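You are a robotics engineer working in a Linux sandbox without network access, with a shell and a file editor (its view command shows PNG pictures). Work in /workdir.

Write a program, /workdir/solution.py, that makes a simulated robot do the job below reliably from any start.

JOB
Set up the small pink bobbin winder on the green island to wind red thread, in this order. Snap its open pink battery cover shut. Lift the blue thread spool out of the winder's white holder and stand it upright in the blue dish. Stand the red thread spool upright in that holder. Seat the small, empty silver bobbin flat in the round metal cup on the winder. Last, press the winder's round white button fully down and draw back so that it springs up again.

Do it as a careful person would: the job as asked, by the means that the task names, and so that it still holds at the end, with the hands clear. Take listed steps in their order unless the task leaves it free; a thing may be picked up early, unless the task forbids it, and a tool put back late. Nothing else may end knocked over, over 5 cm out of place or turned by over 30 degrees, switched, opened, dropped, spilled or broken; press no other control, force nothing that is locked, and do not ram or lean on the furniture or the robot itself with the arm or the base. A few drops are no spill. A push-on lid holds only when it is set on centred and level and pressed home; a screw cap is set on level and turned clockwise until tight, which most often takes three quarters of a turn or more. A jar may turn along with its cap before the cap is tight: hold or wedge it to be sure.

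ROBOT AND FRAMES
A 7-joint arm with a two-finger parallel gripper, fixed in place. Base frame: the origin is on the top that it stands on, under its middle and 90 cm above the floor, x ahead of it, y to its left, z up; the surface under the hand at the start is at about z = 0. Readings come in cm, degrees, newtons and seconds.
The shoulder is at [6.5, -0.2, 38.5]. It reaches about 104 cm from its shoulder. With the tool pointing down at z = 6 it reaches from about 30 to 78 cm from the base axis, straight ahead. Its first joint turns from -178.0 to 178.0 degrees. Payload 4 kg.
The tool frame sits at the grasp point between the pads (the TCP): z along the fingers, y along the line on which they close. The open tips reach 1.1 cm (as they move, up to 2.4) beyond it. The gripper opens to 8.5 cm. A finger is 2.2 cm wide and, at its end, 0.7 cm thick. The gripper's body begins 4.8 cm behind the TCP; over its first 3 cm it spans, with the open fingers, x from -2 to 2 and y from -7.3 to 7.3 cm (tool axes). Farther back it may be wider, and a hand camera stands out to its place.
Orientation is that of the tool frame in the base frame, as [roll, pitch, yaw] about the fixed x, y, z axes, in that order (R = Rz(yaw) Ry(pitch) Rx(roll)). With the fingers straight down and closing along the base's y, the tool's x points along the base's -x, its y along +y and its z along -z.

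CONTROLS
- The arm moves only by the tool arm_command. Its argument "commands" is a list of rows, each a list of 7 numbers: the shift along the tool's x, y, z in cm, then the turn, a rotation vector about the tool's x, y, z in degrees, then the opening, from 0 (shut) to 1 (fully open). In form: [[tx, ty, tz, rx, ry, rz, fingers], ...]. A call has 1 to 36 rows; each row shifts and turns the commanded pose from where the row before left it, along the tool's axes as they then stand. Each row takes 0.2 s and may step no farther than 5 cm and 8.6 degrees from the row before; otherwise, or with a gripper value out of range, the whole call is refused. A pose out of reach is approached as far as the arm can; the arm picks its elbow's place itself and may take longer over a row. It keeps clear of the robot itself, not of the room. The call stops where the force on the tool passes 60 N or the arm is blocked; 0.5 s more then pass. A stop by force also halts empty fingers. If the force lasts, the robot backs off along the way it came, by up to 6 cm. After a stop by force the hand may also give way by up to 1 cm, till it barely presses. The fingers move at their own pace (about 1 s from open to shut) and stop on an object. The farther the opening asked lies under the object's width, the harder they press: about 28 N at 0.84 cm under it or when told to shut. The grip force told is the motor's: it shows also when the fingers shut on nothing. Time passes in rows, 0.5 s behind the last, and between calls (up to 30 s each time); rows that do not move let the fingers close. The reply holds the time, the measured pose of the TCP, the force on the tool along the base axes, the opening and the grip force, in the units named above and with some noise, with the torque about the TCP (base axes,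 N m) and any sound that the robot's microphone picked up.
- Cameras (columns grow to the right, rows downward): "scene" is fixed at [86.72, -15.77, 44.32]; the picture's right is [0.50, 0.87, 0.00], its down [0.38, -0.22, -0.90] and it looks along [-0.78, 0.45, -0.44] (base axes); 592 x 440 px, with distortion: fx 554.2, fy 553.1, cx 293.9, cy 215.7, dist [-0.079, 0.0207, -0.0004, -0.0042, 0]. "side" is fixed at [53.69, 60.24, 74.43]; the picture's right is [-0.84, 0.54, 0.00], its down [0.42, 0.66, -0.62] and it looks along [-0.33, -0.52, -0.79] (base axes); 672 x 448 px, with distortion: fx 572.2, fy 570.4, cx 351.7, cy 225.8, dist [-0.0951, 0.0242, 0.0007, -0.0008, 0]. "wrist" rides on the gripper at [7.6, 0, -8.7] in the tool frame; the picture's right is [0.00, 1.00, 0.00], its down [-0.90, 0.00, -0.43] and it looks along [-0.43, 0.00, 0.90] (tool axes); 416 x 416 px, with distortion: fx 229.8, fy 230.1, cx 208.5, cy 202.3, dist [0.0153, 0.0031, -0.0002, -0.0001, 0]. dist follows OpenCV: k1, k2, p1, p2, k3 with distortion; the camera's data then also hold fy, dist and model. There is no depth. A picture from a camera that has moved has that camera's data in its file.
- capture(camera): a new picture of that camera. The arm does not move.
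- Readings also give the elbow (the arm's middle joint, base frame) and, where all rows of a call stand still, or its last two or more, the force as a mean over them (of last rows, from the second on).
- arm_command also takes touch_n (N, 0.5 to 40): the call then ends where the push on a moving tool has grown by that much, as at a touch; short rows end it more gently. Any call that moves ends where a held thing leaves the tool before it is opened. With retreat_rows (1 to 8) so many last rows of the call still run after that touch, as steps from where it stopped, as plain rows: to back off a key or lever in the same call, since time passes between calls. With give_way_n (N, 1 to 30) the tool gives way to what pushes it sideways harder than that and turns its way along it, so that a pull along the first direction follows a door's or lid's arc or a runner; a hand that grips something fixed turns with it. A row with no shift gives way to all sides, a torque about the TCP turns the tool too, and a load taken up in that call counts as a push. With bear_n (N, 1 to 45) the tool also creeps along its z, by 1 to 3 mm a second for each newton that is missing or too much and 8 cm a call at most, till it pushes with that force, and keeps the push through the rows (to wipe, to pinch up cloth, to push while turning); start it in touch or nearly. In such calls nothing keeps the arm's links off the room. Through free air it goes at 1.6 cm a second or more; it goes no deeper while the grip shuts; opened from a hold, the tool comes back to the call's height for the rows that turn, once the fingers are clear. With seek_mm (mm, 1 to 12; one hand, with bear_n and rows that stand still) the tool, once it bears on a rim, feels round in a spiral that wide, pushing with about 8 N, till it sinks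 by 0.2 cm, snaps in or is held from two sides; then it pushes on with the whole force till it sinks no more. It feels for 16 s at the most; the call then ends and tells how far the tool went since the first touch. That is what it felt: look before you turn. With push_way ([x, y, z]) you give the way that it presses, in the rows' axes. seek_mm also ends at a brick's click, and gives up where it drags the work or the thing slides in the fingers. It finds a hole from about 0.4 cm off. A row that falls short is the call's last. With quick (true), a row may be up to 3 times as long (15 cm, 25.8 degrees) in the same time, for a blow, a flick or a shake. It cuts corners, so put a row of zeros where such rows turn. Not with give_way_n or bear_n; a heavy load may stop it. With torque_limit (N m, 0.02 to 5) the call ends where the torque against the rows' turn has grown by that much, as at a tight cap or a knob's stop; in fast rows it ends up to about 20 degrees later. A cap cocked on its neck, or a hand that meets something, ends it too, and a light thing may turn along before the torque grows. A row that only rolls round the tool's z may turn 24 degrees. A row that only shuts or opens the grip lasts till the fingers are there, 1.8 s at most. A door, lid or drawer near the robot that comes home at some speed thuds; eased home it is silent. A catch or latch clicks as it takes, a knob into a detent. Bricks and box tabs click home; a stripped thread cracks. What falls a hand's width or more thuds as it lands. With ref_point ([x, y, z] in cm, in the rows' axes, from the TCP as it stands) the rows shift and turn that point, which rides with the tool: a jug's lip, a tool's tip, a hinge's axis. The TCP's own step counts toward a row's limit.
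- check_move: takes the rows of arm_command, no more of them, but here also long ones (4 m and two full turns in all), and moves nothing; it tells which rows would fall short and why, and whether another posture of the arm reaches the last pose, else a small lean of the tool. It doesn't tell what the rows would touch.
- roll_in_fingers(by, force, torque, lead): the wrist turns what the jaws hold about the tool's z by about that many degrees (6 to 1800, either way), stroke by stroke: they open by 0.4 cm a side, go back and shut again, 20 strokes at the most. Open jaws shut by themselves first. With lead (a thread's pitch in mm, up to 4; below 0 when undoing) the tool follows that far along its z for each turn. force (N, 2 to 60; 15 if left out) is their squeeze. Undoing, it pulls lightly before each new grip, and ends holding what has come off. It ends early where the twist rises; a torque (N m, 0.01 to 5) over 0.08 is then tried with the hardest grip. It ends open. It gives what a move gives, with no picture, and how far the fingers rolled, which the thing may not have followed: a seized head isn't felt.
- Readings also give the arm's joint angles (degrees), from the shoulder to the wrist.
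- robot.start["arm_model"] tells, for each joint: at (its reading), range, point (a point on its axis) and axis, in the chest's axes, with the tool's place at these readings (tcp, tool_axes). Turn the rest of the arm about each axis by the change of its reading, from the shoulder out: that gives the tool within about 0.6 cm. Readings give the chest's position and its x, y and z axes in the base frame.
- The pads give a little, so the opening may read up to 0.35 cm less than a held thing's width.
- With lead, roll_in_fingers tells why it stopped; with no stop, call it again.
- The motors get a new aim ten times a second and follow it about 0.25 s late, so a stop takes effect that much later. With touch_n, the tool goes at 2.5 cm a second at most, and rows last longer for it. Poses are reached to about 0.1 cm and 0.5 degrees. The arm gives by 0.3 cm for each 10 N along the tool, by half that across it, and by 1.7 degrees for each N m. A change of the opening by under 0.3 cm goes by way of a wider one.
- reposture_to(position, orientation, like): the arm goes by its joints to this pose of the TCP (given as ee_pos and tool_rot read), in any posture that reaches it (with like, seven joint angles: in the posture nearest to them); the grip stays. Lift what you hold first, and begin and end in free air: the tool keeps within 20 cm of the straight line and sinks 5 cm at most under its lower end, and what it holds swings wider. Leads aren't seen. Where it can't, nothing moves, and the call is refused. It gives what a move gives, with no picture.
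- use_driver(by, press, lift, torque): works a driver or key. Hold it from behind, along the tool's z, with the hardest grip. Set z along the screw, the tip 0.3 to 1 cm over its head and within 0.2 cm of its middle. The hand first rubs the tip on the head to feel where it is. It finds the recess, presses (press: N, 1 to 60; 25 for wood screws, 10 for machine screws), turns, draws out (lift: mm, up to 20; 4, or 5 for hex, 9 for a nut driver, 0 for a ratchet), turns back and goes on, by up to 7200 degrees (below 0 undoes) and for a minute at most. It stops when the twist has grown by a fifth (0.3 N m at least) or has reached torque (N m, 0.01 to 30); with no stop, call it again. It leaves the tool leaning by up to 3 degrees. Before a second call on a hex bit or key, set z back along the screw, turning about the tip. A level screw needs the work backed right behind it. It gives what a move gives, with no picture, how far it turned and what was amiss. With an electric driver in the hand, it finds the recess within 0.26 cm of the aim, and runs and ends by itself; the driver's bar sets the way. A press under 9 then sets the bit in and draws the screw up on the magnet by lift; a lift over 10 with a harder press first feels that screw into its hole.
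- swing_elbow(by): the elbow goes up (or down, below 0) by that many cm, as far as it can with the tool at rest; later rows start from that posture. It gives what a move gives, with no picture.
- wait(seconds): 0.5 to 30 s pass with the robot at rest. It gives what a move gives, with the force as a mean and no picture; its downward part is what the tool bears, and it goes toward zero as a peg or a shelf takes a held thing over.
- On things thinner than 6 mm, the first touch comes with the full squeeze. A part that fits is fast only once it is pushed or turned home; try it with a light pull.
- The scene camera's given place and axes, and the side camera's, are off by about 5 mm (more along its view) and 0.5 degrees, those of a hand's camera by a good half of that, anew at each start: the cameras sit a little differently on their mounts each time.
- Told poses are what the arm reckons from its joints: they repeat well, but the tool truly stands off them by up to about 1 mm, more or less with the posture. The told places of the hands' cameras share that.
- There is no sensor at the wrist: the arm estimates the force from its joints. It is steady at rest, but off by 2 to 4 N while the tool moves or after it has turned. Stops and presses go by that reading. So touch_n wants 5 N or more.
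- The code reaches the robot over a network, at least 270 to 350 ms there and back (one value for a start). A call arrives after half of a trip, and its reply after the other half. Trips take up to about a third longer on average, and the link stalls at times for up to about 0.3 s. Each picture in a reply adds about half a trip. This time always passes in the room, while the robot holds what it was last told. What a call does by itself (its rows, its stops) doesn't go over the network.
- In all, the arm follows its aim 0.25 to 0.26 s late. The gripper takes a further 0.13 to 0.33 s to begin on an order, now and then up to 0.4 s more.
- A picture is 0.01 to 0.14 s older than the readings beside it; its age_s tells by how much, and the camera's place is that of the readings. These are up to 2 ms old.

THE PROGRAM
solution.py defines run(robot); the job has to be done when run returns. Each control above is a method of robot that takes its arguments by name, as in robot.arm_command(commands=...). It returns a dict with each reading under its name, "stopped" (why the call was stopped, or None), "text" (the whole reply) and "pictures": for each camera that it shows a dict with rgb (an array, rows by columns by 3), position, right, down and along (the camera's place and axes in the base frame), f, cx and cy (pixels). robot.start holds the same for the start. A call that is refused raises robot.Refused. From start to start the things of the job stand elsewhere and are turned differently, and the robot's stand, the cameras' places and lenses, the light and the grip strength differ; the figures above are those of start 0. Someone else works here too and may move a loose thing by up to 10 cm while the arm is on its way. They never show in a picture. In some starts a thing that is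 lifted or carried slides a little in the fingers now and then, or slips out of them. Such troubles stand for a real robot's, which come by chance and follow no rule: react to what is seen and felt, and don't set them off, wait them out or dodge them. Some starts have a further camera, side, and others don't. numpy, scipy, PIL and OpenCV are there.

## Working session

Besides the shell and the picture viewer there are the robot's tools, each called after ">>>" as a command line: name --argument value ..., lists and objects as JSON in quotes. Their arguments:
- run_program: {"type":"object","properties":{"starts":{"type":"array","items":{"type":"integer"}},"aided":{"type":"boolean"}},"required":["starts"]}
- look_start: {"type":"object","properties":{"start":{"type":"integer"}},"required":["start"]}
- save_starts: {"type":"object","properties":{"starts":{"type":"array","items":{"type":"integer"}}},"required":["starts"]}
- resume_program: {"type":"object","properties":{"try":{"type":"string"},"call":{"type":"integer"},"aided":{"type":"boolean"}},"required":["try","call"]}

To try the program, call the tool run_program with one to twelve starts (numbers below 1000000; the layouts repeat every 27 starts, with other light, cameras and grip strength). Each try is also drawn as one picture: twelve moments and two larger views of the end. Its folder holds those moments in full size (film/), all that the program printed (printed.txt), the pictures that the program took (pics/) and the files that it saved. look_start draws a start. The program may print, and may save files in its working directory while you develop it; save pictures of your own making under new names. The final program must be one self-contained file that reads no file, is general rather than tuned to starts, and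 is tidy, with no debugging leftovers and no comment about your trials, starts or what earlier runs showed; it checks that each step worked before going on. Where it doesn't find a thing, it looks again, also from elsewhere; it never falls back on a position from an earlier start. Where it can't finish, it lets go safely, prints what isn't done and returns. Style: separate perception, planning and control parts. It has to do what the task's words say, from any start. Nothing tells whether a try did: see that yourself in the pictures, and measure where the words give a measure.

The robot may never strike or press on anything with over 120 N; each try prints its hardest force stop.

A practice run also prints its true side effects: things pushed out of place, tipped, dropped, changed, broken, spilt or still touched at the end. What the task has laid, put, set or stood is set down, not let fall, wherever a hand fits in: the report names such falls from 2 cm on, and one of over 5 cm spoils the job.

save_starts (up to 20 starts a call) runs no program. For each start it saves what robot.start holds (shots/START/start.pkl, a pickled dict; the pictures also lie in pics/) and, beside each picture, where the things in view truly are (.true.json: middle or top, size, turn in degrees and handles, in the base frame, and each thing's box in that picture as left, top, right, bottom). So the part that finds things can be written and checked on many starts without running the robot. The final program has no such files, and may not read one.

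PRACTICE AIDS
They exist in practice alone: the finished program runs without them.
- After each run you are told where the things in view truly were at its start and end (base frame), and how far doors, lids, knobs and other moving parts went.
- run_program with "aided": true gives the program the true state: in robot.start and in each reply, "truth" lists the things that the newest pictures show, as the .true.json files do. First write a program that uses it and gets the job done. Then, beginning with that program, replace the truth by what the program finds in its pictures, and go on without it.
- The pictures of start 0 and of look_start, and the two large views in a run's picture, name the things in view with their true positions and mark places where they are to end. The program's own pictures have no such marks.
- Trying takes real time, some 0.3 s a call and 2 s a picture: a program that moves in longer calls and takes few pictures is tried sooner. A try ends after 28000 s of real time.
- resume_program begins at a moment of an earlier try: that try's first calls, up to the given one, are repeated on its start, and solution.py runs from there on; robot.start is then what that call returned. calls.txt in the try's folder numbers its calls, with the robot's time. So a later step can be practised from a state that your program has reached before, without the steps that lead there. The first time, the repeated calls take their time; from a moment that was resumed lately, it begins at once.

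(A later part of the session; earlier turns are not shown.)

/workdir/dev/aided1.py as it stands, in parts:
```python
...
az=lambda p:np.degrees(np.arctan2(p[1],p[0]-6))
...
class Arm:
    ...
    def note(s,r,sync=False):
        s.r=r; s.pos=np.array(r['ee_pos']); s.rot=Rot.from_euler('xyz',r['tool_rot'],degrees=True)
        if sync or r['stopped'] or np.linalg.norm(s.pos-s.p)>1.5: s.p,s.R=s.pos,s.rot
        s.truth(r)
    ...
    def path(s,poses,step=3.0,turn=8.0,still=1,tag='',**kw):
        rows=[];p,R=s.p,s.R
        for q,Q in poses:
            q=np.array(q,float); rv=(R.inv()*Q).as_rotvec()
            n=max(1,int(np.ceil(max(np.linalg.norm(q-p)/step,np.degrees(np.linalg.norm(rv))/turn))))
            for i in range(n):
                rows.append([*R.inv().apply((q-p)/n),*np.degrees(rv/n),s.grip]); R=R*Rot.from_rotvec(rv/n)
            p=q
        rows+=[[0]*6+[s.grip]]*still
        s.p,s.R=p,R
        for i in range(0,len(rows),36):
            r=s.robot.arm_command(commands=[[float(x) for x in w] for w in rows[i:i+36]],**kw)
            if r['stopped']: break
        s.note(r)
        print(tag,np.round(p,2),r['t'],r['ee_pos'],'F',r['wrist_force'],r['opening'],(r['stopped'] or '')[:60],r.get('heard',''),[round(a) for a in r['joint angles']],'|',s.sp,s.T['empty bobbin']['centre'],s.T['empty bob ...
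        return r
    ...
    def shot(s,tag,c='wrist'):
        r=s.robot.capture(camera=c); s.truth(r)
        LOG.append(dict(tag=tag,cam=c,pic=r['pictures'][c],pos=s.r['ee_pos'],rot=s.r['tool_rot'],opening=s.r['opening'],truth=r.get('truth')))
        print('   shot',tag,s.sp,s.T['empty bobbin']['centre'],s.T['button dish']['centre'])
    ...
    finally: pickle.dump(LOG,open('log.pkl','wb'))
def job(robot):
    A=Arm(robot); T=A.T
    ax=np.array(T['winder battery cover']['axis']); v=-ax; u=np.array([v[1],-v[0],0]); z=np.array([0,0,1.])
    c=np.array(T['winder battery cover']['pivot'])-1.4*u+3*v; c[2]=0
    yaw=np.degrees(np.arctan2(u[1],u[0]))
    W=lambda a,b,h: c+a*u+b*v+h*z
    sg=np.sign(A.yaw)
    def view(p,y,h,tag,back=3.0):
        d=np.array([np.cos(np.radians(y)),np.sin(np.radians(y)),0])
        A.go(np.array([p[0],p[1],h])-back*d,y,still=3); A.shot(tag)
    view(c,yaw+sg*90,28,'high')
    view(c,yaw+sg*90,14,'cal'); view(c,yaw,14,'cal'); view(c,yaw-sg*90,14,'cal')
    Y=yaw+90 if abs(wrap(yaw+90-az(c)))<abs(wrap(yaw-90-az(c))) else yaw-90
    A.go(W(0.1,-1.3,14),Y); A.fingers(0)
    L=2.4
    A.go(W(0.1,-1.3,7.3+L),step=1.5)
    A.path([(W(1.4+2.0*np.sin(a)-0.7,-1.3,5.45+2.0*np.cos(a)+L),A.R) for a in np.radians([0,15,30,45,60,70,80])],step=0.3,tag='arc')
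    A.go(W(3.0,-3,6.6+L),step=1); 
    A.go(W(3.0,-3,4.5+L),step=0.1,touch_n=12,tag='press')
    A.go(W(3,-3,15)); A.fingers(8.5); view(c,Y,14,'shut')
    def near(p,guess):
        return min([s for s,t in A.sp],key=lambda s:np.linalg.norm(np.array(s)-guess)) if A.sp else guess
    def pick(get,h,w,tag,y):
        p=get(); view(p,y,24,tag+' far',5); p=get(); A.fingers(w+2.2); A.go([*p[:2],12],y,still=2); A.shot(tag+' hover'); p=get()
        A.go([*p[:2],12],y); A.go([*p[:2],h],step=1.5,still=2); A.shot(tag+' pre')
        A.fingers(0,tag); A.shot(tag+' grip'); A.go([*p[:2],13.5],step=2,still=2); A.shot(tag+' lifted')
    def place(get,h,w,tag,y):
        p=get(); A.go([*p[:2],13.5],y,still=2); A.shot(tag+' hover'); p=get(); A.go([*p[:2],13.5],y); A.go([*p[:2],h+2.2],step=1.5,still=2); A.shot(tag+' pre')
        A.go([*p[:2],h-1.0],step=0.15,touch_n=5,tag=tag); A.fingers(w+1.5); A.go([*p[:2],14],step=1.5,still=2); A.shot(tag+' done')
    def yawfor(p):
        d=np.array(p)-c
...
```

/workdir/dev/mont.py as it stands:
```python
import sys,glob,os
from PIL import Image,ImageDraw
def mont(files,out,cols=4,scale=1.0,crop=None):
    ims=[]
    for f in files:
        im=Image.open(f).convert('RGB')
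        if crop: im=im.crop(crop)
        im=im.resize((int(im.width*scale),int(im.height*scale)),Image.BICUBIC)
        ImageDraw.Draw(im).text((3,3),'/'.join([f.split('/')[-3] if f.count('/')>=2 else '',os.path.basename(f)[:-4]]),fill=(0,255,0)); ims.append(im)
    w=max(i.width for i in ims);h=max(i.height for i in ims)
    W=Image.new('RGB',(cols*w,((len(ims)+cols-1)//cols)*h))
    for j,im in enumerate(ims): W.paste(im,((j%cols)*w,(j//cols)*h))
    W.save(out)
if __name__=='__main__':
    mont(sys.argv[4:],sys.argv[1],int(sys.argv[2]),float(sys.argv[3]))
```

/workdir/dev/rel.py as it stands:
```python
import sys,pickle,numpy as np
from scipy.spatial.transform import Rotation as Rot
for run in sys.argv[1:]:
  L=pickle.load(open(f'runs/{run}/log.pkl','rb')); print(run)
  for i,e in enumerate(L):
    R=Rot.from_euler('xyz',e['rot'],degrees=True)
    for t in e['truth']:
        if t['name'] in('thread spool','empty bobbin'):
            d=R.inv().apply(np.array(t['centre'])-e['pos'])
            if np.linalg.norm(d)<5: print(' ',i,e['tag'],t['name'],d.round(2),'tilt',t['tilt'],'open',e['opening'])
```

View /workdir/dev/a.png

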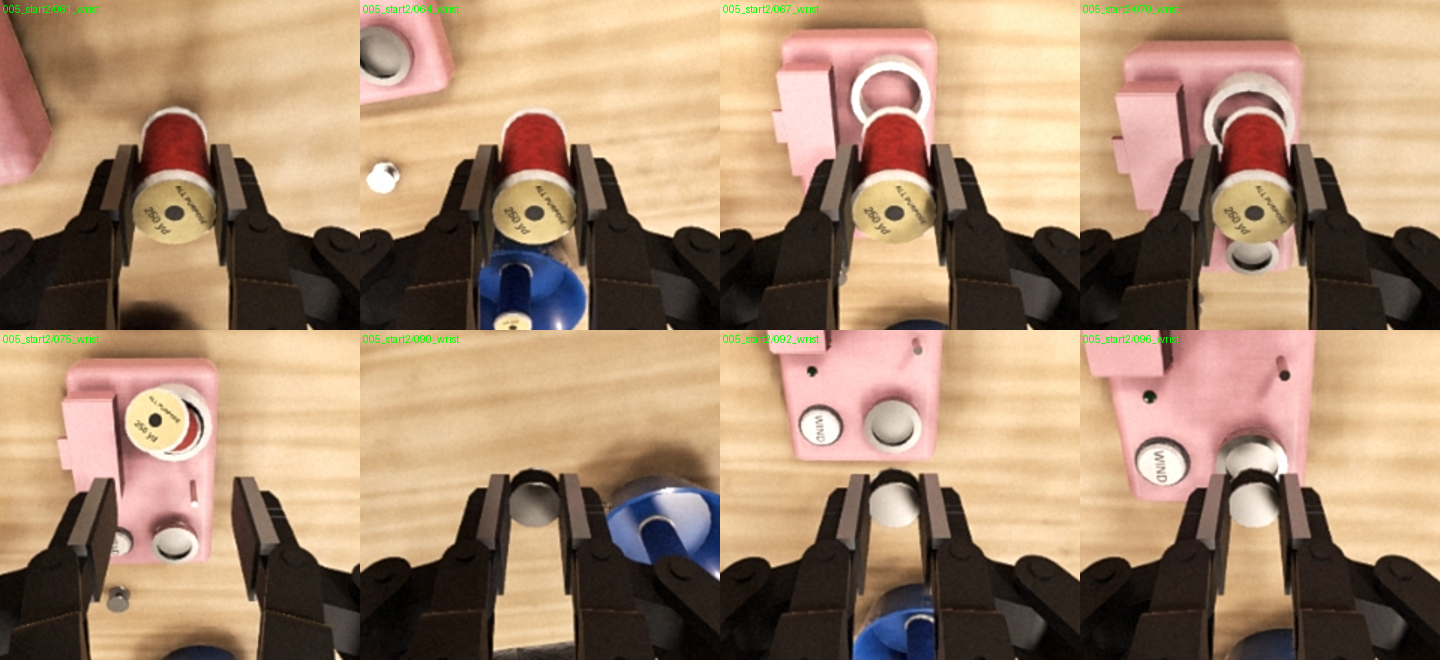

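View /workdir/runs/005_start5/film.png

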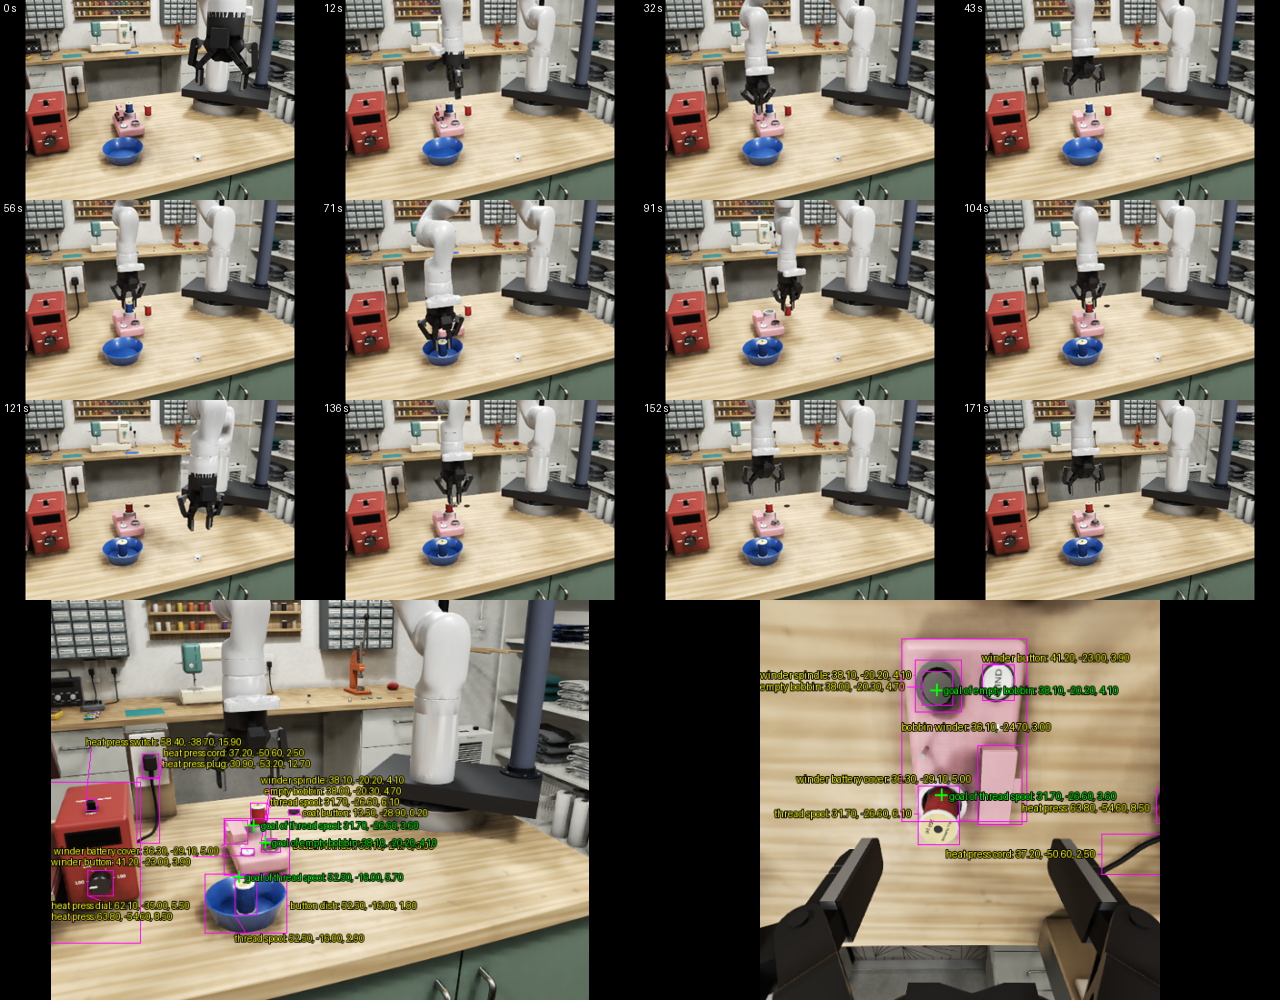

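```bash
cd /workdir; grep -E "^(holder|cup|dish|press|button) " runs/005_start{2,5,10}/printed.txt | cut -c1-135; grep -il hanger shots/*/pics/*.true.json | head; python3 - <<'E'
import sys; sys.path.insert(0,'/workdir/dev')
from mont import mont; import pickle
for i in range(27):
    s=pickle.load(open(f'shots/{i}/start.pkl','rb')); p=s['pictures']['side']; print(i,p['position'],s['elbow'],end=' ; ')
mont([f'shots/{i}/pics/000_side.png' for i in range(9,27)],'dev/a.png',5,0.55)
E
```

```text
runs/005_start2/printed.txt:press [46.  -6.5  6.9] 32.3 [46.0, -6.5, 7.84] F [-0.4, -0.6, 2.3] 0.0 stopped in row 18: the force on the 
runs/005_start2/printed.txt:dish [39.  22.9  4.1] 66.9 [38.96, 22.95, 5.08] F [-0.8, -0.3, 0.5] 2.87 stopped in row 16: the force on th
runs/005_start2/printed.txt:holder [41.2 -8.   7.4] 96.6 [41.08, -7.96, 9.82] F [0.5, -0.3, -0.2] 2.84 stopped in row 7: the force on t
runs/005_start2/printed.txt:cup [41.2   1.    6.05] 128.3 [41.23, 0.9, 7.53] F [-0.6, -0.4, 2.8] 1.97 stopped in row 13: the force on t
runs/005_start2/printed.txt:button [45.4  1.3  5. ] 147.0 [45.36, 1.3, 6.23] F [-1.1, 0.3, 3.1] 0.0 stopped in row 20: the force on the
runs/005_start5/printed.txt:press [ 36.14 -28.94   6.9 ] 37.6 [36.18, -28.9, 7.79] F [-0.4, -0.1, 0.5] 0.0 stopped in row 19: the force
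runs/005_start5/printed.txt:dish [ 52.5 -16.    4.1] 70.9 [52.51, -16.0, 5.11] F [0.8, 1.1, -0.4] 2.89 stopped in row 18: the force on 
runs/005_start5/printed.txt:holder [ 31.66 -26.59   7.4 ] 103.8 [31.65, -26.61, 8.37] F [1.3, -0.3, -0.3] 2.89 stopped in row 17: the f
runs/005_start5/printed.txt:cup [ 38.05 -20.2    6.05] 143.6 [38.11, -20.16, 7.16] F [-1.0, 1.4, 1.1] 1.97 stopped in row 17: the force
runs/005_start5/printed.txt:button [ 41.25 -22.97   5.  ] 163.8 [41.26, -22.97, 6.2] F [0.8, 0.8, 3.1] 0.0 stopped in row 23: the force
runs/005_start10/printed.txt:press [ 11.3 -46.    6.9] 29.3 [11.31, -46.05, 7.78] F [1.4, 0.6, 0.4] 0.0 stopped in row 20: the force on
runs/005_start10/printed.txt:dish [ 30.3 -50.    4.1] 62.9 [30.31, -49.96, 5.11] F [-0.2, 1.8, 0.7] 2.88 stopped in row 17: the force o
runs/005_start10/printed.txt:holder [  9.8 -41.2   7.4] 95.3 [9.83, -41.24, 8.43] F [-0.2, 0.1, 0.1] 2.88 stopped in row 17: the force 
runs/005_start10/printed.txt:cup [ 18.8  -41.2    6.05] 134.0 [18.81, -41.24, 7.62] F [0.9, 1.5, 0.2] 1.95 stopped in row 13: the force
runs/005_start10/printed.txt:button [ 19.1 -45.4   5. ] 153.8 [19.1, -45.4, 6.2] F [1.1, 0.1, 2.3] 0.0 stopped in row 23: the force on 
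0 [53.69 60.24 74.43] [13.09, 14.98, 77.19] ; 1 [50.51 66.75 70.39] [33.0, 9.0, 69.51] ; 2 [ 66.06 -20.73  72.68] [23.69, 15.9, 73.21] ; 3 [ 69.05 -38.04  62.56] [18.0, -4.41, 78.6] ; 4 [68.73 62.43 68.71] [27.5, 25.08, 64.5] ; 5 [-14.05 -30.24  67.65] [31.99, -8.19, 70.5] ; 6 [ 12.45 -85.06  90.92] [27.31, 0.61, 74.8] ; 7 [-24.52  63.13 106.83] [21.5, 12.3, 75.6] ; 8 [ 84.42 -23.06  56.62] [18.72, 18.49, 74.11] ; 9 [ 55.49 -18.91  77.29] [8.5, 15.71, 77.4] ; 10 [ 58.25 -69.64  70.51] [10.5, -15.2, 77.51] ; 11 [52.83 62.69 68.34] [32.6, 5.9, 70.59] ; 12 [ 89.54  50.75 106.11] [17.11, 8.99, 77.99] ; 13 [ 78.46 -54.79  66.21] [20.22, -3.79, 77.93] ; 14 [ 1.27 94.89 82.12] [30.42, 6.29, 72.19] ; 15 [75.75 76.05 57.3 ] [27.9, 25.5, 63.72] ; 16 [51.07 76.14 55.45] [27.2, 4.99, 74.49] ; 17 [78.61 39.16 86.7 ] [15.08, -14.68, 76.89] ; 18 [ 74.39 -40.3   65.7 ] [20.8, 19.09, 73.01] ; 19 [ 25.19 -37.31  75.07] [30.0, 22.7, 64.62] ; 20 [ 70.74 -27.64  72.5 ] [10.5, 3.2, 80.21] ; 21 [75.76 34.81 80.23] [32.8, 19.41, 64.52] ; 22 [-43.75 -18.96  64.03] [9.6, -18.51, 76.11] ; 23 [  8.45 -62.45  53.7 ] [32.99, -2.9, 70.6] ; 24 [-36.67  -8.76  58.24] [11.81, -15.0, 77.39] ; 25 [-49.77 -33.89  67.33] [15.39, -27.8, 68.7] ; 26 [49.56 61.97 59.01] [27.9, 3.32, 74.3] ; 
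```

View /workdir/dev/a.png

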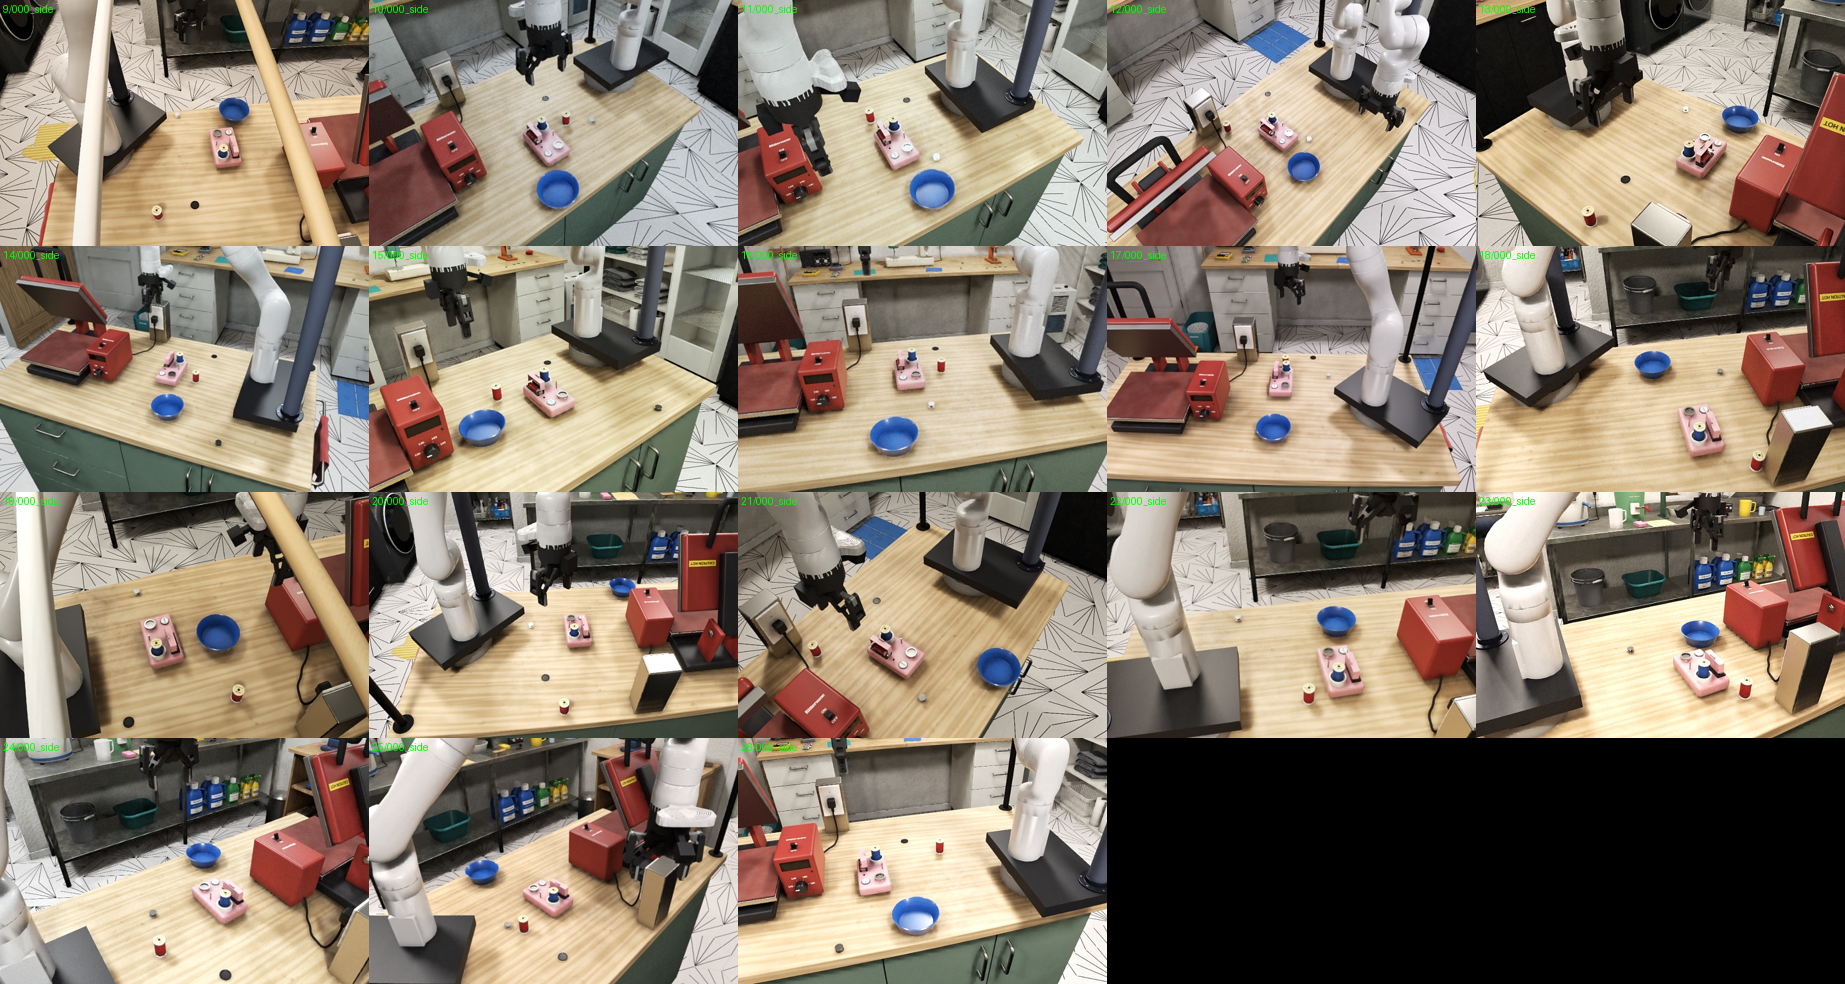

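```bash
cd /workdir; python3 - <<'E'
import re,numpy as np,pickle
for s in (5,13,7):
    st=pickle.load(open(f'shots/{s}/start.pkl','rb')); print(s,st['ee_pos'],st['joint angles'],st['elbow'])
    last=None
    for l in open(f'runs/005_start{s}/printed.txt'):
        m=re.search(r"\] [\d.]+ (\[.*?\]) F .*?(\[[-\d, ]+\]) \|",l)
        if m:
            p=np.array(eval(m.group(1))); j=np.array(eval(m.group(2)))
            if last is None or np.abs(j-last).max()>22:
                a,b=np.radians(j[:2]); print('  ',p.round(0),j,np.round([6+42*np.sin(b)*np.cos(a),42*np.sin(b)*np.sin(a),38.5+42*np.cos(b)])); last=j
E
cat > solution.py <<'E'
import numpy as np
from scipy.spatial.transform import Rotation as Rot
def run(robot):
    for pos,ang in [([40,10,45],[0,-70,-90]),([45,20,55],[0,-80,-90]),([30,25,50],[0,-70,-120])]:
        # tool z towards -y and upwards
        a=np.radians(ang[2]); e=np.radians(90+ang[1])
        z=np.array([np.cos(a)*np.cos(e),np.sin(a)*np.cos(e),np.sin(e)]); y=np.cross([0,0,1],z); y/=np.linalg.norm(y); x=np.cross(y,z)
        R=Rot.from_matrix(np.c_[x,y,z])
        try:
            r=robot.reposture_to(position=pos,orientation=list(R.as_euler('xyz',degrees=True)))
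            robot.wait(seconds=0.5); robot.capture(camera='wrist')
        except robot.Refused as e: print(e)
E
```

```text
5 [53.15, 11.3, 26.95] [-16.0, 41.0, -50.2, 89.4, 33.6, 65.6, 138.5] [31.99, -8.19, 70.5]
   [ 34. -27.  28.] [-57  20 -17 108   7  53  82] [ 14. -12.  78.]
   [ 34. -27.  14.] [-52  36 -11 117  14  28  75] [ 21. -19.  72.]
   [ 34. -23.  14.] [-30  33  13 123 -16  25  10] [ 26. -11.  74.]
   [ 38. -23.  14.] [ -9  40  38 117 -42  36 -60] [33. -4. 71.]
   [ 35. -26.  14.] [-50  36 -12 117  14  28  72] [ 22. -19.  72.]
   [ 53. -16.  14.] [-24  44  -7  96   8  40  58] [ 33. -12.  69.]
   [ 20. -27.  24.] [-76  16 -15 125   6  40 112] [  9. -11.  79.]
   [ 23. -23.  12.] [-59  33  -5 136  15  11  95] [ 18. -20.  74.]
   [48.  8. 24.] [  45   35   53  106  -33   56 -123] [23. 17. 73.]
   [44.  5.  3.] [ 25  54  26 119 -65  23 -90] [37. 14. 63.]
   [ 38. -20.  14.] [-41  36 -12 118  16  27  61] [ 25. -16.  72.]
13 [40.74, -21.11, 30.47] [-12.7, 20.1, 25.0, 103.4, -9.8, 58.5, -138.4] [20.22, -3.79, 77.93]
   [48.  7. 28.] [   9   24    0  102    0   55 -100] [23.  3. 77.]
   [48.  7. 14.] [   9   38   -1  110    1   32 -100] [32.  4. 72.]
   [45.  4. 14.] [-11  38 -24 116  29  32 -34] [31. -5. 72.]
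   [48.  1. 14.] [-30  49 -48 110  52  46  42] [ 33. -16.  66.]
   [50. 25. 13.] [  4  55 -46  93  48  53  23] [40.  2. 63.]
   [ 38. -35.  24.] [-82  49 -62  93  46  68 109] [ 10. -31.  66.]
   [ 37. -30.   5.] [-73  62 -45 108  68  43  86] [ 17. -35.  58.]
   [46. -0. 14.] [-33  49 -50 113  54  45  41] [ 33. -17.  66.]
   [32. 26. 24.] [  39   22   -8  114    5   44 -150] [18. 10. 77.]
   [31. 22. 12.] [  38   35   -3  128    7   17 -148] [25. 15. 73.]
   [46.  9. 14.] [-23  53 -56 112  59  50  24] [ 37. -13.  64.]
7 [43.27, 32.83, 35.02] [40.0, 28.1, -1.9, 79.8, 1.0, 72.1, 138.0] [21.5, 12.3, 75.6]
   [47. 14. 28.] [ 26  24  11 101  -6  56 122] [21.  7. 77.]
   [47. 14. 14.] [ 24  38   8 109 -10  33 125] [30. 11. 72.]
   [42. 14. 14.] [ 43  38  32 118 -36  34  59] [25. 18. 72.]
   [42. 18. 14.] [ 62  48  55 115 -55  48 -21] [21. 28. 67.]
   [22. 27. 13.] [ 96  40  52 133 -61  36 -42] [ 3. 27. 71.]
   [22. 27.  5.] [ 87  52  38 134 -89  29 -18] [ 8. 33. 64.]
   [22. 27. 14.] [ 96  39  52 133 -58  35 -44] [ 3. 26. 71.]
   [ 46. -19.  24.] [-23  29   4 102  -3  50 174] [25. -8. 75.]
   [ 42. -16.  12.] [-32  39 -10 117  14  26 156] [ 28. -14.  71.]
   [46. 12. 14.] [ 45  45  44 112 -47  42 -18] [27. 21. 68.]
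   [29. 50. 24.] [ 94  50  56  80 -41  72 -90] [ 4. 32. 65.]
   [31. 45.  3.] [ 85  66  43  91 -57  48 -73] [ 9. 38. 56.]
   [40. 18. 14.] [ 59  43  45 119 -49  40 -26] [21. 25. 69.]
```

>>> run_program --starts '[4]'

```text
start 4: the program ran to its end; ended at 1 s after 3 calls; force stops 0; side effects: none; picture: runs/006_start4/film.png
truly, at the start (base frame, cm): winder battery cover middle [44.7, 0.0, 7.2], turned to 90.0 degrees (shut 0.0, open 90.0); thread spool middle [41.2, -1.5, 6.1], turned 0.0 degrees; button dish middle [52.9, 27.0, 1.8], turned -10.0 degrees; thread spool middle [58.4, 2.1, 2.5], turned -119.0 degrees; winder spool holder top [41.2, -1.5, 3.6], turned 90.0 degrees; empty bobbin middle [58.5, 15.0, 0.6], turned -157.0 degrees; inside of the winder spindle top [41.2, 7.5, 4.1], turned 90.0 degrees; winder button middle [45.4, 7.8, 3.9], slid to -0.0 (shut 0.0, open 0.3); heat press switch middle [68.6, 8.9, 15.9], turned to -0.0 degrees (shut 0.0, open 50.0); rechargeable battery middle [45.6, 0.1, 4.3], turned 90.0 degrees; winder spindle middle [41.2, 7.5, 4.1], turned to 0.0 degrees (shut 0.0, open 360.0); heat press dial middle [68.6, 14.1, 5.5], turned to 0.0 degrees (shut 0.0, open 180.0); bobbin winder middle [43.0, 3.0, 3.0], turned 90.0 degrees; heat press plug middle [59.5, -20.8, 12.7], turned 180.0 degrees; heat press lid middle [89.0, 0.0, 28.5], turned to 57.7 degrees (shut 0.0, open 58.0); heat press cord middle [62.1, -14.5, 2.5]
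truly, at the end (base frame, cm): winder battery cover middle [44.7, 0.0, 7.2], turned to 90.0 degrees (shut 0.0, open 90.0); thread spool middle [41.2, -1.5, 6.1], turned 0.0 degrees; button dish middle [52.9, 27.0, 1.8], turned -10.0 degrees; thread spool middle [58.4, 2.1, 2.5], turned -119.0 degrees; winder spool holder top [41.2, -1.5, 3.6], turned 90.0 degrees; empty bobbin middle [58.5, 15.0, 0.6], turned -157.0 degrees; inside of the winder spindle top [41.2, 7.5, 4.1], turned 90.0 degrees; winder button middle [45.4, 7.8, 3.9], slid to -0.0 (shut 0.0, open 0.3); heat press switch middle [68.6, 8.9, 15.9], turned to -0.0 degrees (shut 0.0, open 50.0); rechargeable battery middle [45.6, 0.1, 4.3], turned 90.0 degrees; winder spindle middle [41.2, 7.5, 4.1], turned to 0.0 degrees (shut 0.0, open 360.0); heat press dial middle [68.6, 14.1, 5.5], turned to 0.0 degrees (shut 0.0, open 180.0); bobbin winder middle [43.0, 3.0, 3.0], turned 90.0 degrees; heat press plug middle [59.5, -20.8, 12.7], turned 180.0 degrees; heat press lid middle [89.0, 0.0, 28.5], turned to 57.7 degrees (shut 0.0, open 58.0); heat press cord middle [62.1, -14.5, 2.5]
truly, parts that move: winder battery cover turns from 0 (shut) to 90 (open) degrees: 90 at the start, 90 to 90 on the way, 90 at the end; winder button slides from 0 (shut) to 3 (open) mm: -0 at the start, -0 to -0 on the way, -0 at the end; heat press switch turns from 0 (shut) to 50 (open) degrees: -0 at the start, -0 to -0 on the way, -0 at the end; winder spindle turns from 0 (shut) to 360 (open) degrees: 0 at the start, 0 to 0 on the way, 0 at the end; heat press dial turns from 0 (shut) to 180 (open) degrees: 0 at the start, 0 to 0 on the way, 0 at the end; heat press lid turns from 0 (shut) to 58 (open) degrees: 57.7 at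 the start, 57.7 to 57.7 on the way, 57.7 at the end
it found no way there; nothing moved
it found no way there; nothing moved
it found no way there; nothing moved
```

```bash
cd /workdir; cat > solution.py <<'E'
import numpy as np
from scipy.spatial.transform import Rotation as Rot
def run(robot):
    def go(r,dp,rv,n=14):
        R=Rot.from_euler('xyz',r['tool_rot'],degrees=True); rows=[]; d=Rot.from_rotvec(np.radians(rv)/n)
        for i in range(n):
            rows.append([*R.inv().apply(np.array(dp)/n),*R.inv().apply(np.array(rv)/n),1]); R=d*R
        r=robot.arm_command(commands=[[float(x) for x in w] for w in rows]+[[0]*6+[1]]*3); print(r['ee_pos'],r['tool_rot'],r['stopped']); robot.capture(camera='wrist'); return r
    r=go(robot.start,[-5,0,22],[-100,0,0])
    r=go(r,[0,-8,3],[-20,0,0])
    r=go(r,[-10,0,-5],[0,0,0])
    r=go(r,[0,0,0],[0,0,-30])
E
```

```text
(no output)
```

>>> run_program --starts '[4]'

```text
start 4: the program ran to its end; ended at 19 s after 8 calls; force stops 0; side effects: none; picture: runs/007_start4/film.png
truly, at the start (base frame, cm): winder battery cover middle [44.7, 0.0, 7.2], turned to 90.0 degrees (shut 0.0, open 90.0); thread spool middle [41.2, -1.5, 6.1], turned 0.0 degrees; button dish middle [52.9, 27.0, 1.8], turned -10.0 degrees; thread spool middle [58.4, 2.1, 2.5], turned -119.0 degrees; winder spool holder top [41.2, -1.5, 3.6], turned 90.0 degrees; empty bobbin middle [58.5, 15.0, 0.6], turned -157.0 degrees; inside of the winder spindle top [41.2, 7.5, 4.1], turned 90.0 degrees; winder button middle [45.4, 7.8, 3.9], slid to -0.0 (shut 0.0, open 0.3); heat press switch middle [68.6, 8.9, 15.9], turned to -0.0 degrees (shut 0.0, open 50.0); rechargeable battery middle [45.6, 0.1, 4.3], turned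 90.0 degrees; winder spindle middle [41.2, 7.5, 4.1], turned to 0.0 degrees (shut 0.0, open 360.0); heat press dial middle [68.6, 14.1, 5.5], turned to 0.0 degrees (shut 0.0, open 180.0); bobbin winder middle [43.0, 3.0, 3.0], turned 90.0 degrees; heat press plug middle [59.5, -20.8, 12.7], turned 180.0 degrees; heat press lid middle [89.0, 0.0, 28.5], turned to 57.7 degrees (shut 0.0, open 58.0); heat press cord middle [62.1, -14.5, 2.5]
truly, at the end (base frame, cm): winder battery cover middle [44.7, 0.0, 7.2], turned to 90.0 degrees (shut 0.0, open 90.0); thread spool middle [41.2, -1.5, 6.1], turned 0.0 degrees; button dish middle [52.9, 27.0, 1.8], turned -10.0 degrees; thread spool middle [58.4, 2.1, 2.5], turned -119.0 degrees; winder spool holder top [41.2, -1.5, 3.6], turned 90.0 degrees; empty bobbin middle [58.5, 15.0, 0.6], turned -157.0 degrees; inside of the winder spindle top [41.2, 7.5, 4.1], turned 90.0 degrees; winder button middle [45.4, 7.8, 3.9], slid to -0.0 (shut 0.0, open 0.3); clothes hanger middle [41.0, -27.7, 79.8], turned 90.0 degrees; clothes hanger middle [30.0, -27.6, 79.8], turned 90.0 degrees; clothes hanger middle [52.0, -27.7, 79.8], turned 90.0 degrees; clothes hanger middle [23.0, -27.7, 79.9], turned 90.0 degrees; clothes hanger middle [60.0, -27.6, 79.8], turned 90.0 degrees; clothes hanger middle [12.0, -27.7, 79.9], turned 90.0 degrees
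truly, parts that move: winder battery cover turns from 0 (shut) to 90 (open) degrees: 90 at the start, 90 to 90 on the way, 90 at the end; winder button slides from 0 (shut) to 3 (open) mm: -0 at the start, -0 to -0 on the way, -0 at the end; heat press switch turns from 0 (shut) to 50 (open) degrees: -0 at the start, -0 to -0 on the way, -0 at the end; winder spindle turns from 0 (shut) to 360 (open) degrees: 0 at the start, 0 to 0 on the way, 0 at the end; heat press dial turns from 0 (shut) to 180 (open) degrees: 0 at the start, 0 to 0 on the way, 0 at the end; heat press lid turns from 0 (shut) to 58 (open) degrees: 57.7 at the start, 57.7 to 57.7 on the way, 57.7 at the end
[48.8, 7.93, 53.08] [-80.0, 0.1, -180.0] None
[48.75, -0.05, 56.08] [-59.8, 0.1, -179.7] None
[38.85, -0.09, 51.09] [-59.9, 0.1, -179.7] None
[38.87, -0.08, 51.06] [-59.9, 0.0, 150.3] None
```

```bash
cd /workdir; python3 dev/mont.py dev/a.png 2 1.6 $(ls runs/007_start4/pics/*wrist.png | tail -4); ls runs/007_start4/pics/
```

```text
000_scene.json
000_scene.png
000_side.json
000_side.png
000_wrist.json
000_wrist.png
002_wrist.json
002_wrist.png
005_wrist.json
005_wrist.png
007_wrist.json
007_wrist.png
010_wrist.json
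010_wrist.png
```

View /workdir/dev/a.png

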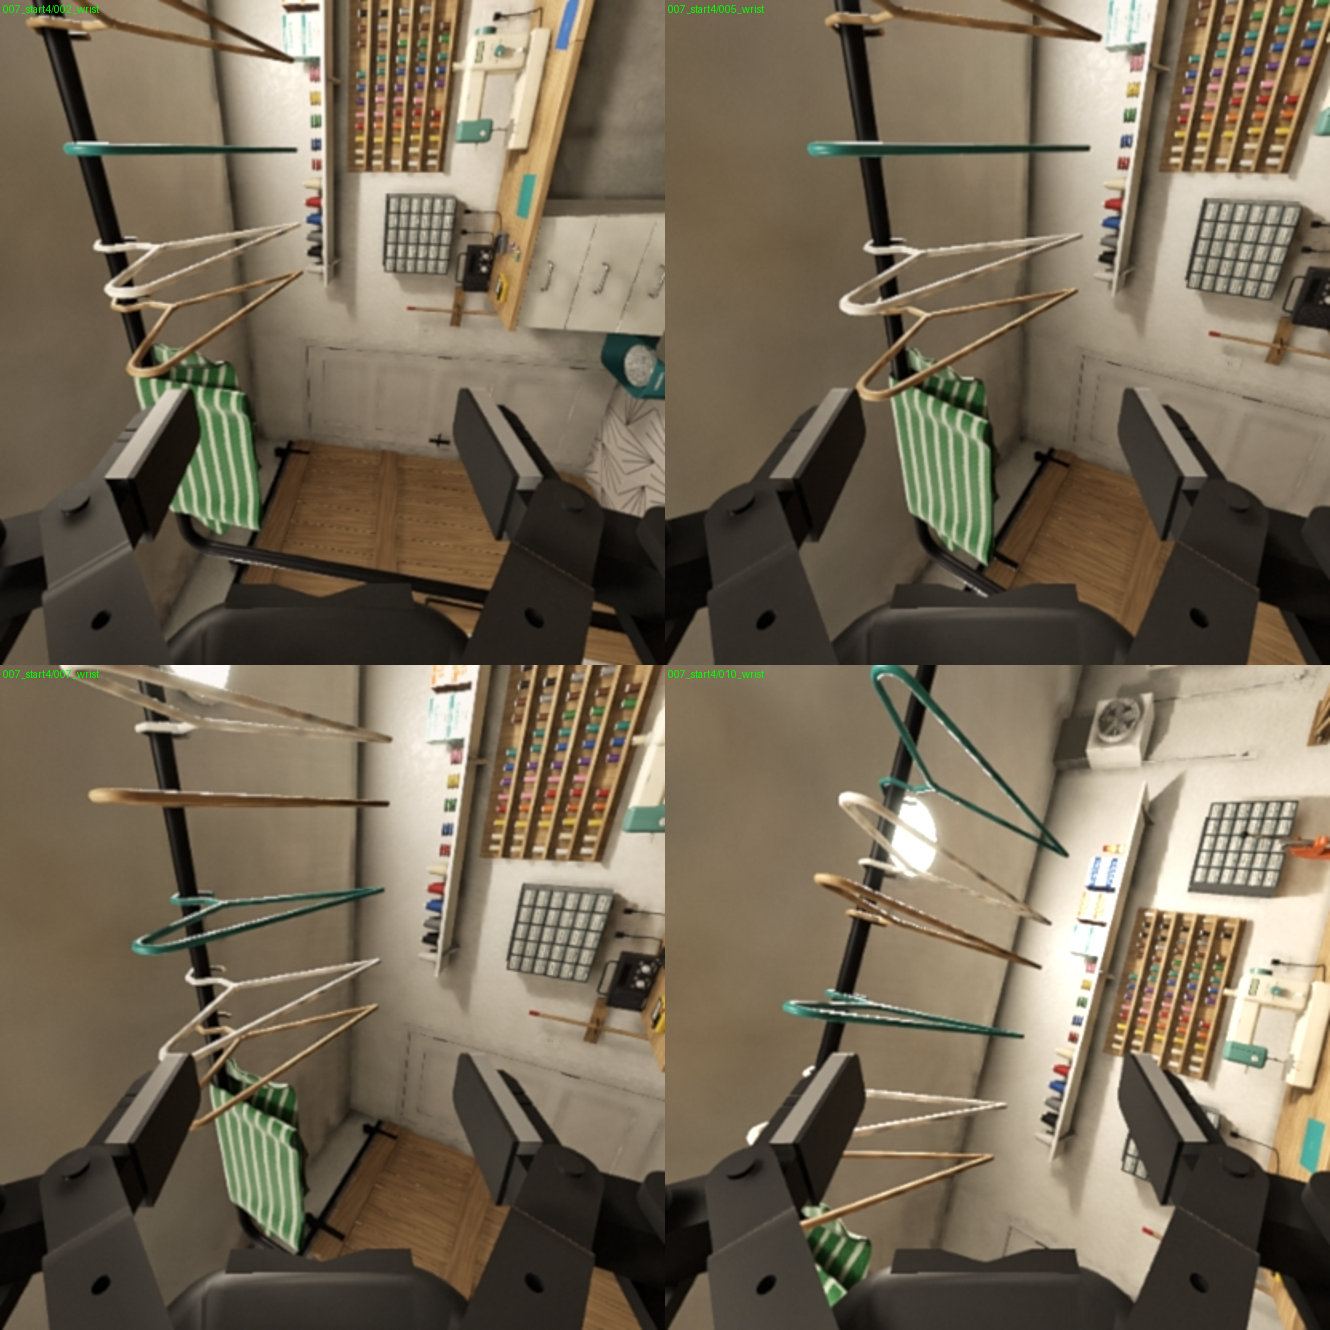

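```bash
cd /workdir; python3 dev/rel.py 005_start5 005_start6 005_start7 005_start10 005_start13 | grep -E "start|grip|r pre|h pre|cup pre" | awk '{printf "%s ", $0; if (NR%2==0) print ""}' | sed 's/thread spool//g; s/empty bobbin//g; s/  */ /g'
cat > dev/cam.py <<'E'
import numpy as np,cv2
class Cam:
    def __init__(s,p):
        s.rgb=p['rgb']; s.pos=np.array(p['position'],float); s.R=np.array([p['right'],p['down'],p['along']],float)
        s.K=np.array([[p['f'],0,p['cx']],[0,p.get('fy',p['f']),p['cy']],[0,0,1]]); s.d=np.array(p.get('dist',[0]*5),float)
    def proj(s,P):
        q=(np.atleast_2d(P)-s.pos)@s.R.T
        return cv2.projectPoints(q,np.zeros(3),np.zeros(3),s.K,s.d)[0][:,0]
    def ray(s,px):
        n=cv2.undistortPoints(np.array(px,float).reshape(-1,1,2),s.K,s.d)[:,0]
        return np.c_[n,np.ones(len(n))]@s.R
    def at(s,px,z):
        r=s.ray(px); return s.pos+r*((z-s.pos[2])/r[:,2])[:,None]
E
python3 - <<'E'
import sys; sys.path.insert(0,'/workdir/dev')
from cam import *; import pickle
# gripper seen from the side, rectified into tool planes with a 1 cm grid
out=[]
for i,c,plane in [(14,'scene','x'),(12,'scene','x'),(5,'scene','y'),(13,'side','y')]:
    s=pickle.load(open(f'/workdir/shots/{i}/start.pkl','rb')); C=Cam(s['pictures'][c]); p=np.array(s['ee_pos'])
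    a,b=np.meshgrid(np.arange(-13,13,1/16),np.arange(22,-3,-1/16))
    P=np.stack([p[0]-a*(plane=='x'),p[1]+a*(plane=='y'),p[2]+b],-1).reshape(-1,3)
    uv=C.proj(P).reshape(*a.shape,2).astype('f4'); im=cv2.remap(C.rgb,uv[...,0],uv[...,1],cv2.INTER_CUBIC)
    im=(255*(im/255.)**0.6).astype('u1')
    for k in range(-12,13,2):
        cv2.line(im,((k+13)*16,0),((k+13)*16,400),(0,200,0) if k else (255,0,0),1)
    for k in range(-2,22,2): cv2.line(im,(0,(22-k)*16),(416,(22-k)*16),(0,200,0) if k else (255,0,0),1)
    out.append(im); print(i,c,(C.pos-p).round())
cv2.imwrite('/workdir/dev/a.png',np.hstack(out)[...,::-1])
C=Cam(pickle.load(open('/workdir/shots/0/start.pkl','rb'))['pictures']['scene']); D=Cam(pickle.load(open('/workdir/shots/0/start.pkl','rb'))['pictures']['side'])
for z in (9,10,11,12): print(z,C.at([[18,177],[38,219],[258,178],[192,148],[214,145]],z)[:,:2].round(1).tolist(),D.at([[329,84],[447,203],[410,57]],z)[:,:2].round(1).tolist())
E
```

```text
005_start5 8 blue grip [0.01 0.05 2.2 ] tilt 0 open 2.89 
 11 dish pre [-0.06 -0.02 2.19] tilt 0 open 2.89 16 red grip [ 0.05 -0.02 2.23] tilt 0 open 2.89 
 19 holder pre [-0.03 0.08 2.23] tilt 0 open 2.89 24 bobbin grip [0.03 0.07 2.45] tilt 0 open 1.97 
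 27 cup pre [0.02 0.04 2.41] tilt 0 open 1.97 005_start6 
 8 blue grip [ 0.04 -0.04 2.21] tilt 0 open 2.89 11 dish pre [ 0. -0.06 2.17] tilt 0 open 2.89 
 16 red grip [0.03 0.02 2.18] tilt 0 open 2.89 19 holder pre [-0.02 -0.01 2.13] tilt 0 open 2.89 
 24 bobbin grip [-0.02 -0.03 2.41] tilt 0 open 2.0 27 cup pre [0.03 0.02 2.46] tilt 0 open 2.0 
005_start7 8 blue grip [-0.03 -0.02 2.22] tilt 0 open 2.89 
 11 dish pre [-0.05 -0.01 2.18] tilt 0 open 2.89 16 red grip [0.01 0.03 2.44] tilt 0 open 2.85 
 19 holder pre [ 0.01 -0.01 2.44] tilt 0 open 2.85 24 bobbin grip [ 0.02 -0.04 2.34] tilt 0 open 2.0 
 27 cup pre [-0.01 -0.04 2.39] tilt 0 open 2.0 005_start10 
 8 blue grip [ 0.03 -0.05 2.2 ] tilt 0 open 2.88 11 dish pre [-0.07 0.01 2.22] tilt 0 open 2.88 
 16 red grip [0.02 0. 2.3 ] tilt 0 open 2.88 19 holder pre [ 0. -0.01 2.27] tilt 0 open 2.88 
 24 bobbin grip [0.15 0.05 2.44] tilt 0 open 2.0 27 cup pre [ 0.13 -0.04 2.42] tilt 1 open 1.95 
005_start13 8 blue grip [-0. -0.06 2.17] tilt 0 open 2.87 
 11 dish pre [-0.08 -0.07 2.18] tilt 0 open 2.87 16 red grip [-0.04 -0.06 2.41] tilt 0 open 2.75 
 19 holder pre [-0.16 -0.07 2.37] tilt 0 open 2.75 24 bobbin grip [-0.02 0.05 2.41] tilt 0 open 2.01 
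 27 cup pre [-0.11 -0.03 2.39] tilt 1 open 2.01 14 scene [ 10. -44.  19.]
12 scene [ 7. 45. 15.]
5 scene [53. 10. 16.]
13 side [ 38. -34.  36.]
9 [[-13.9, -13.0], [5.7, -12.1], [7.6, 22.9], [-13.1, 18.8], [-12.6, 23.2]] [[11.6, -13.0], [11.4, 21.1], [-5.9, -11.7]]
10 [[-11.1, -13.1], [8.0, -12.3], [9.8, 21.8], [-10.2, 17.8], [-9.8, 22.1]] [[12.2, -11.9], [12.1, 21.7], [-5.0, -10.6]]
11 [[-8.2, -13.1], [10.3, -12.4], [12.1, 20.7], [-7.4, 16.8], [-7.0, 21.0]] [[12.8, -10.7], [12.7, 22.3], [-4.1, -9.5]]
12 [[-5.4, -13.2], [12.6, -12.5], [14.3, 19.6], [-4.6, 15.9], [-4.2, 19.9]] [[13.5, -9.6], [13.4, 22.9], [-3.1, -8.4]]
```

View /workdir/dev/a.png

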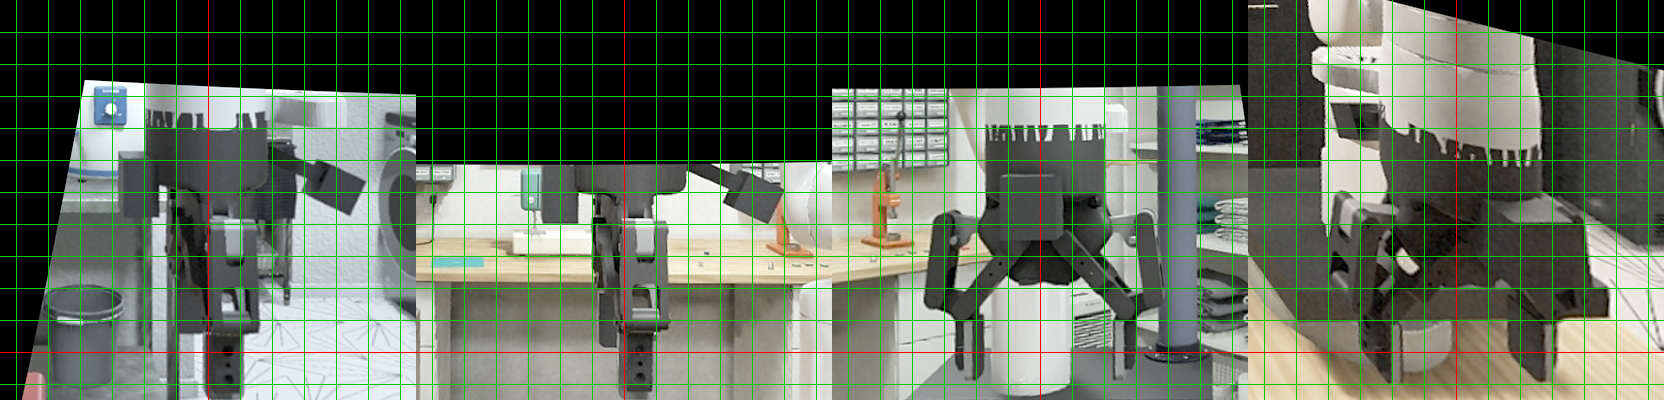

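```bash
cd /workdir; python3 - <<'E'
s=open('dev/aided1.py').read()
s=s[:s.index('def job(robot):')]
s=s.replace("LOG=[]","LOG=[]\nOUT=open('log.txt','w')\ndef print(*a): OUT.write(' '.join(str(x) for x in a)+'\\n'); OUT.flush()")
s=s.replace("[round(a) for a in r['joint angles']],'|',s.sp,s.T['empty bobbin']['centre'],s.T['empty bobbin']['tilt'],s.T['button dish']['centre'],s.T['winder button']['now'])","[round(a) for a in r['joint angles']],np.round(r['elbow']))")
s+='''
def job(robot):
    A=Arm(robot); T=A.T
    ax=np.array(T['winder battery cover']['axis']); v=-ax; u=np.array([v[1],-v[0],0]); z=np.array([0,0,1.])
    c=np.array(T['winder battery cover']['pivot'])-1.4*u+3*v; c[2]=0
    def rep(r,tag): A.note(r,True); print(tag,r['t'],r['ee_pos'],r['tool_rot'],r['joint angles'],r['elbow'],r['stopped'])
    def view(p,y,h,tag,back=3.0):
        d=np.array([np.cos(np.radians(y)),np.sin(np.radians(y)),0])
        A.go(np.array([p[0],p[1],h])-back*d,y,still=3); A.shot(tag)
    rep(robot.start,'start')
    A.go([*(c[:2]),30])
    a=az(c)
    try:
        rep(robot.reposture_to(position=[float(c[0]),float(c[1]),30.0],orientation=[180,0,float(a-90)],like=[a+45,65,75,100,-60,80,-30]),'reposture'); A.yaw=a-90
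    except robot.Refused as e: print(e)
    view(c,a-90,30,'high',0)
    rep(robot.swing_elbow(by=-5),'swing')
    for name in ('red','empty bobbin','button dish'):
        p=np.array(T[name]['centre']); b=az(p)
        for y in (b-170,b-90,b,b+80) if name=='red' else (b,b-150): view(p,y,28,name+' far',0 )
        rep(robot.swing_elbow(by=55-A.r['elbow'][2]),'swing')
    view(c,a-90,30,'high',0)
'''
open('solution.py','w').write(s)
E
```

```text
(no output)
```

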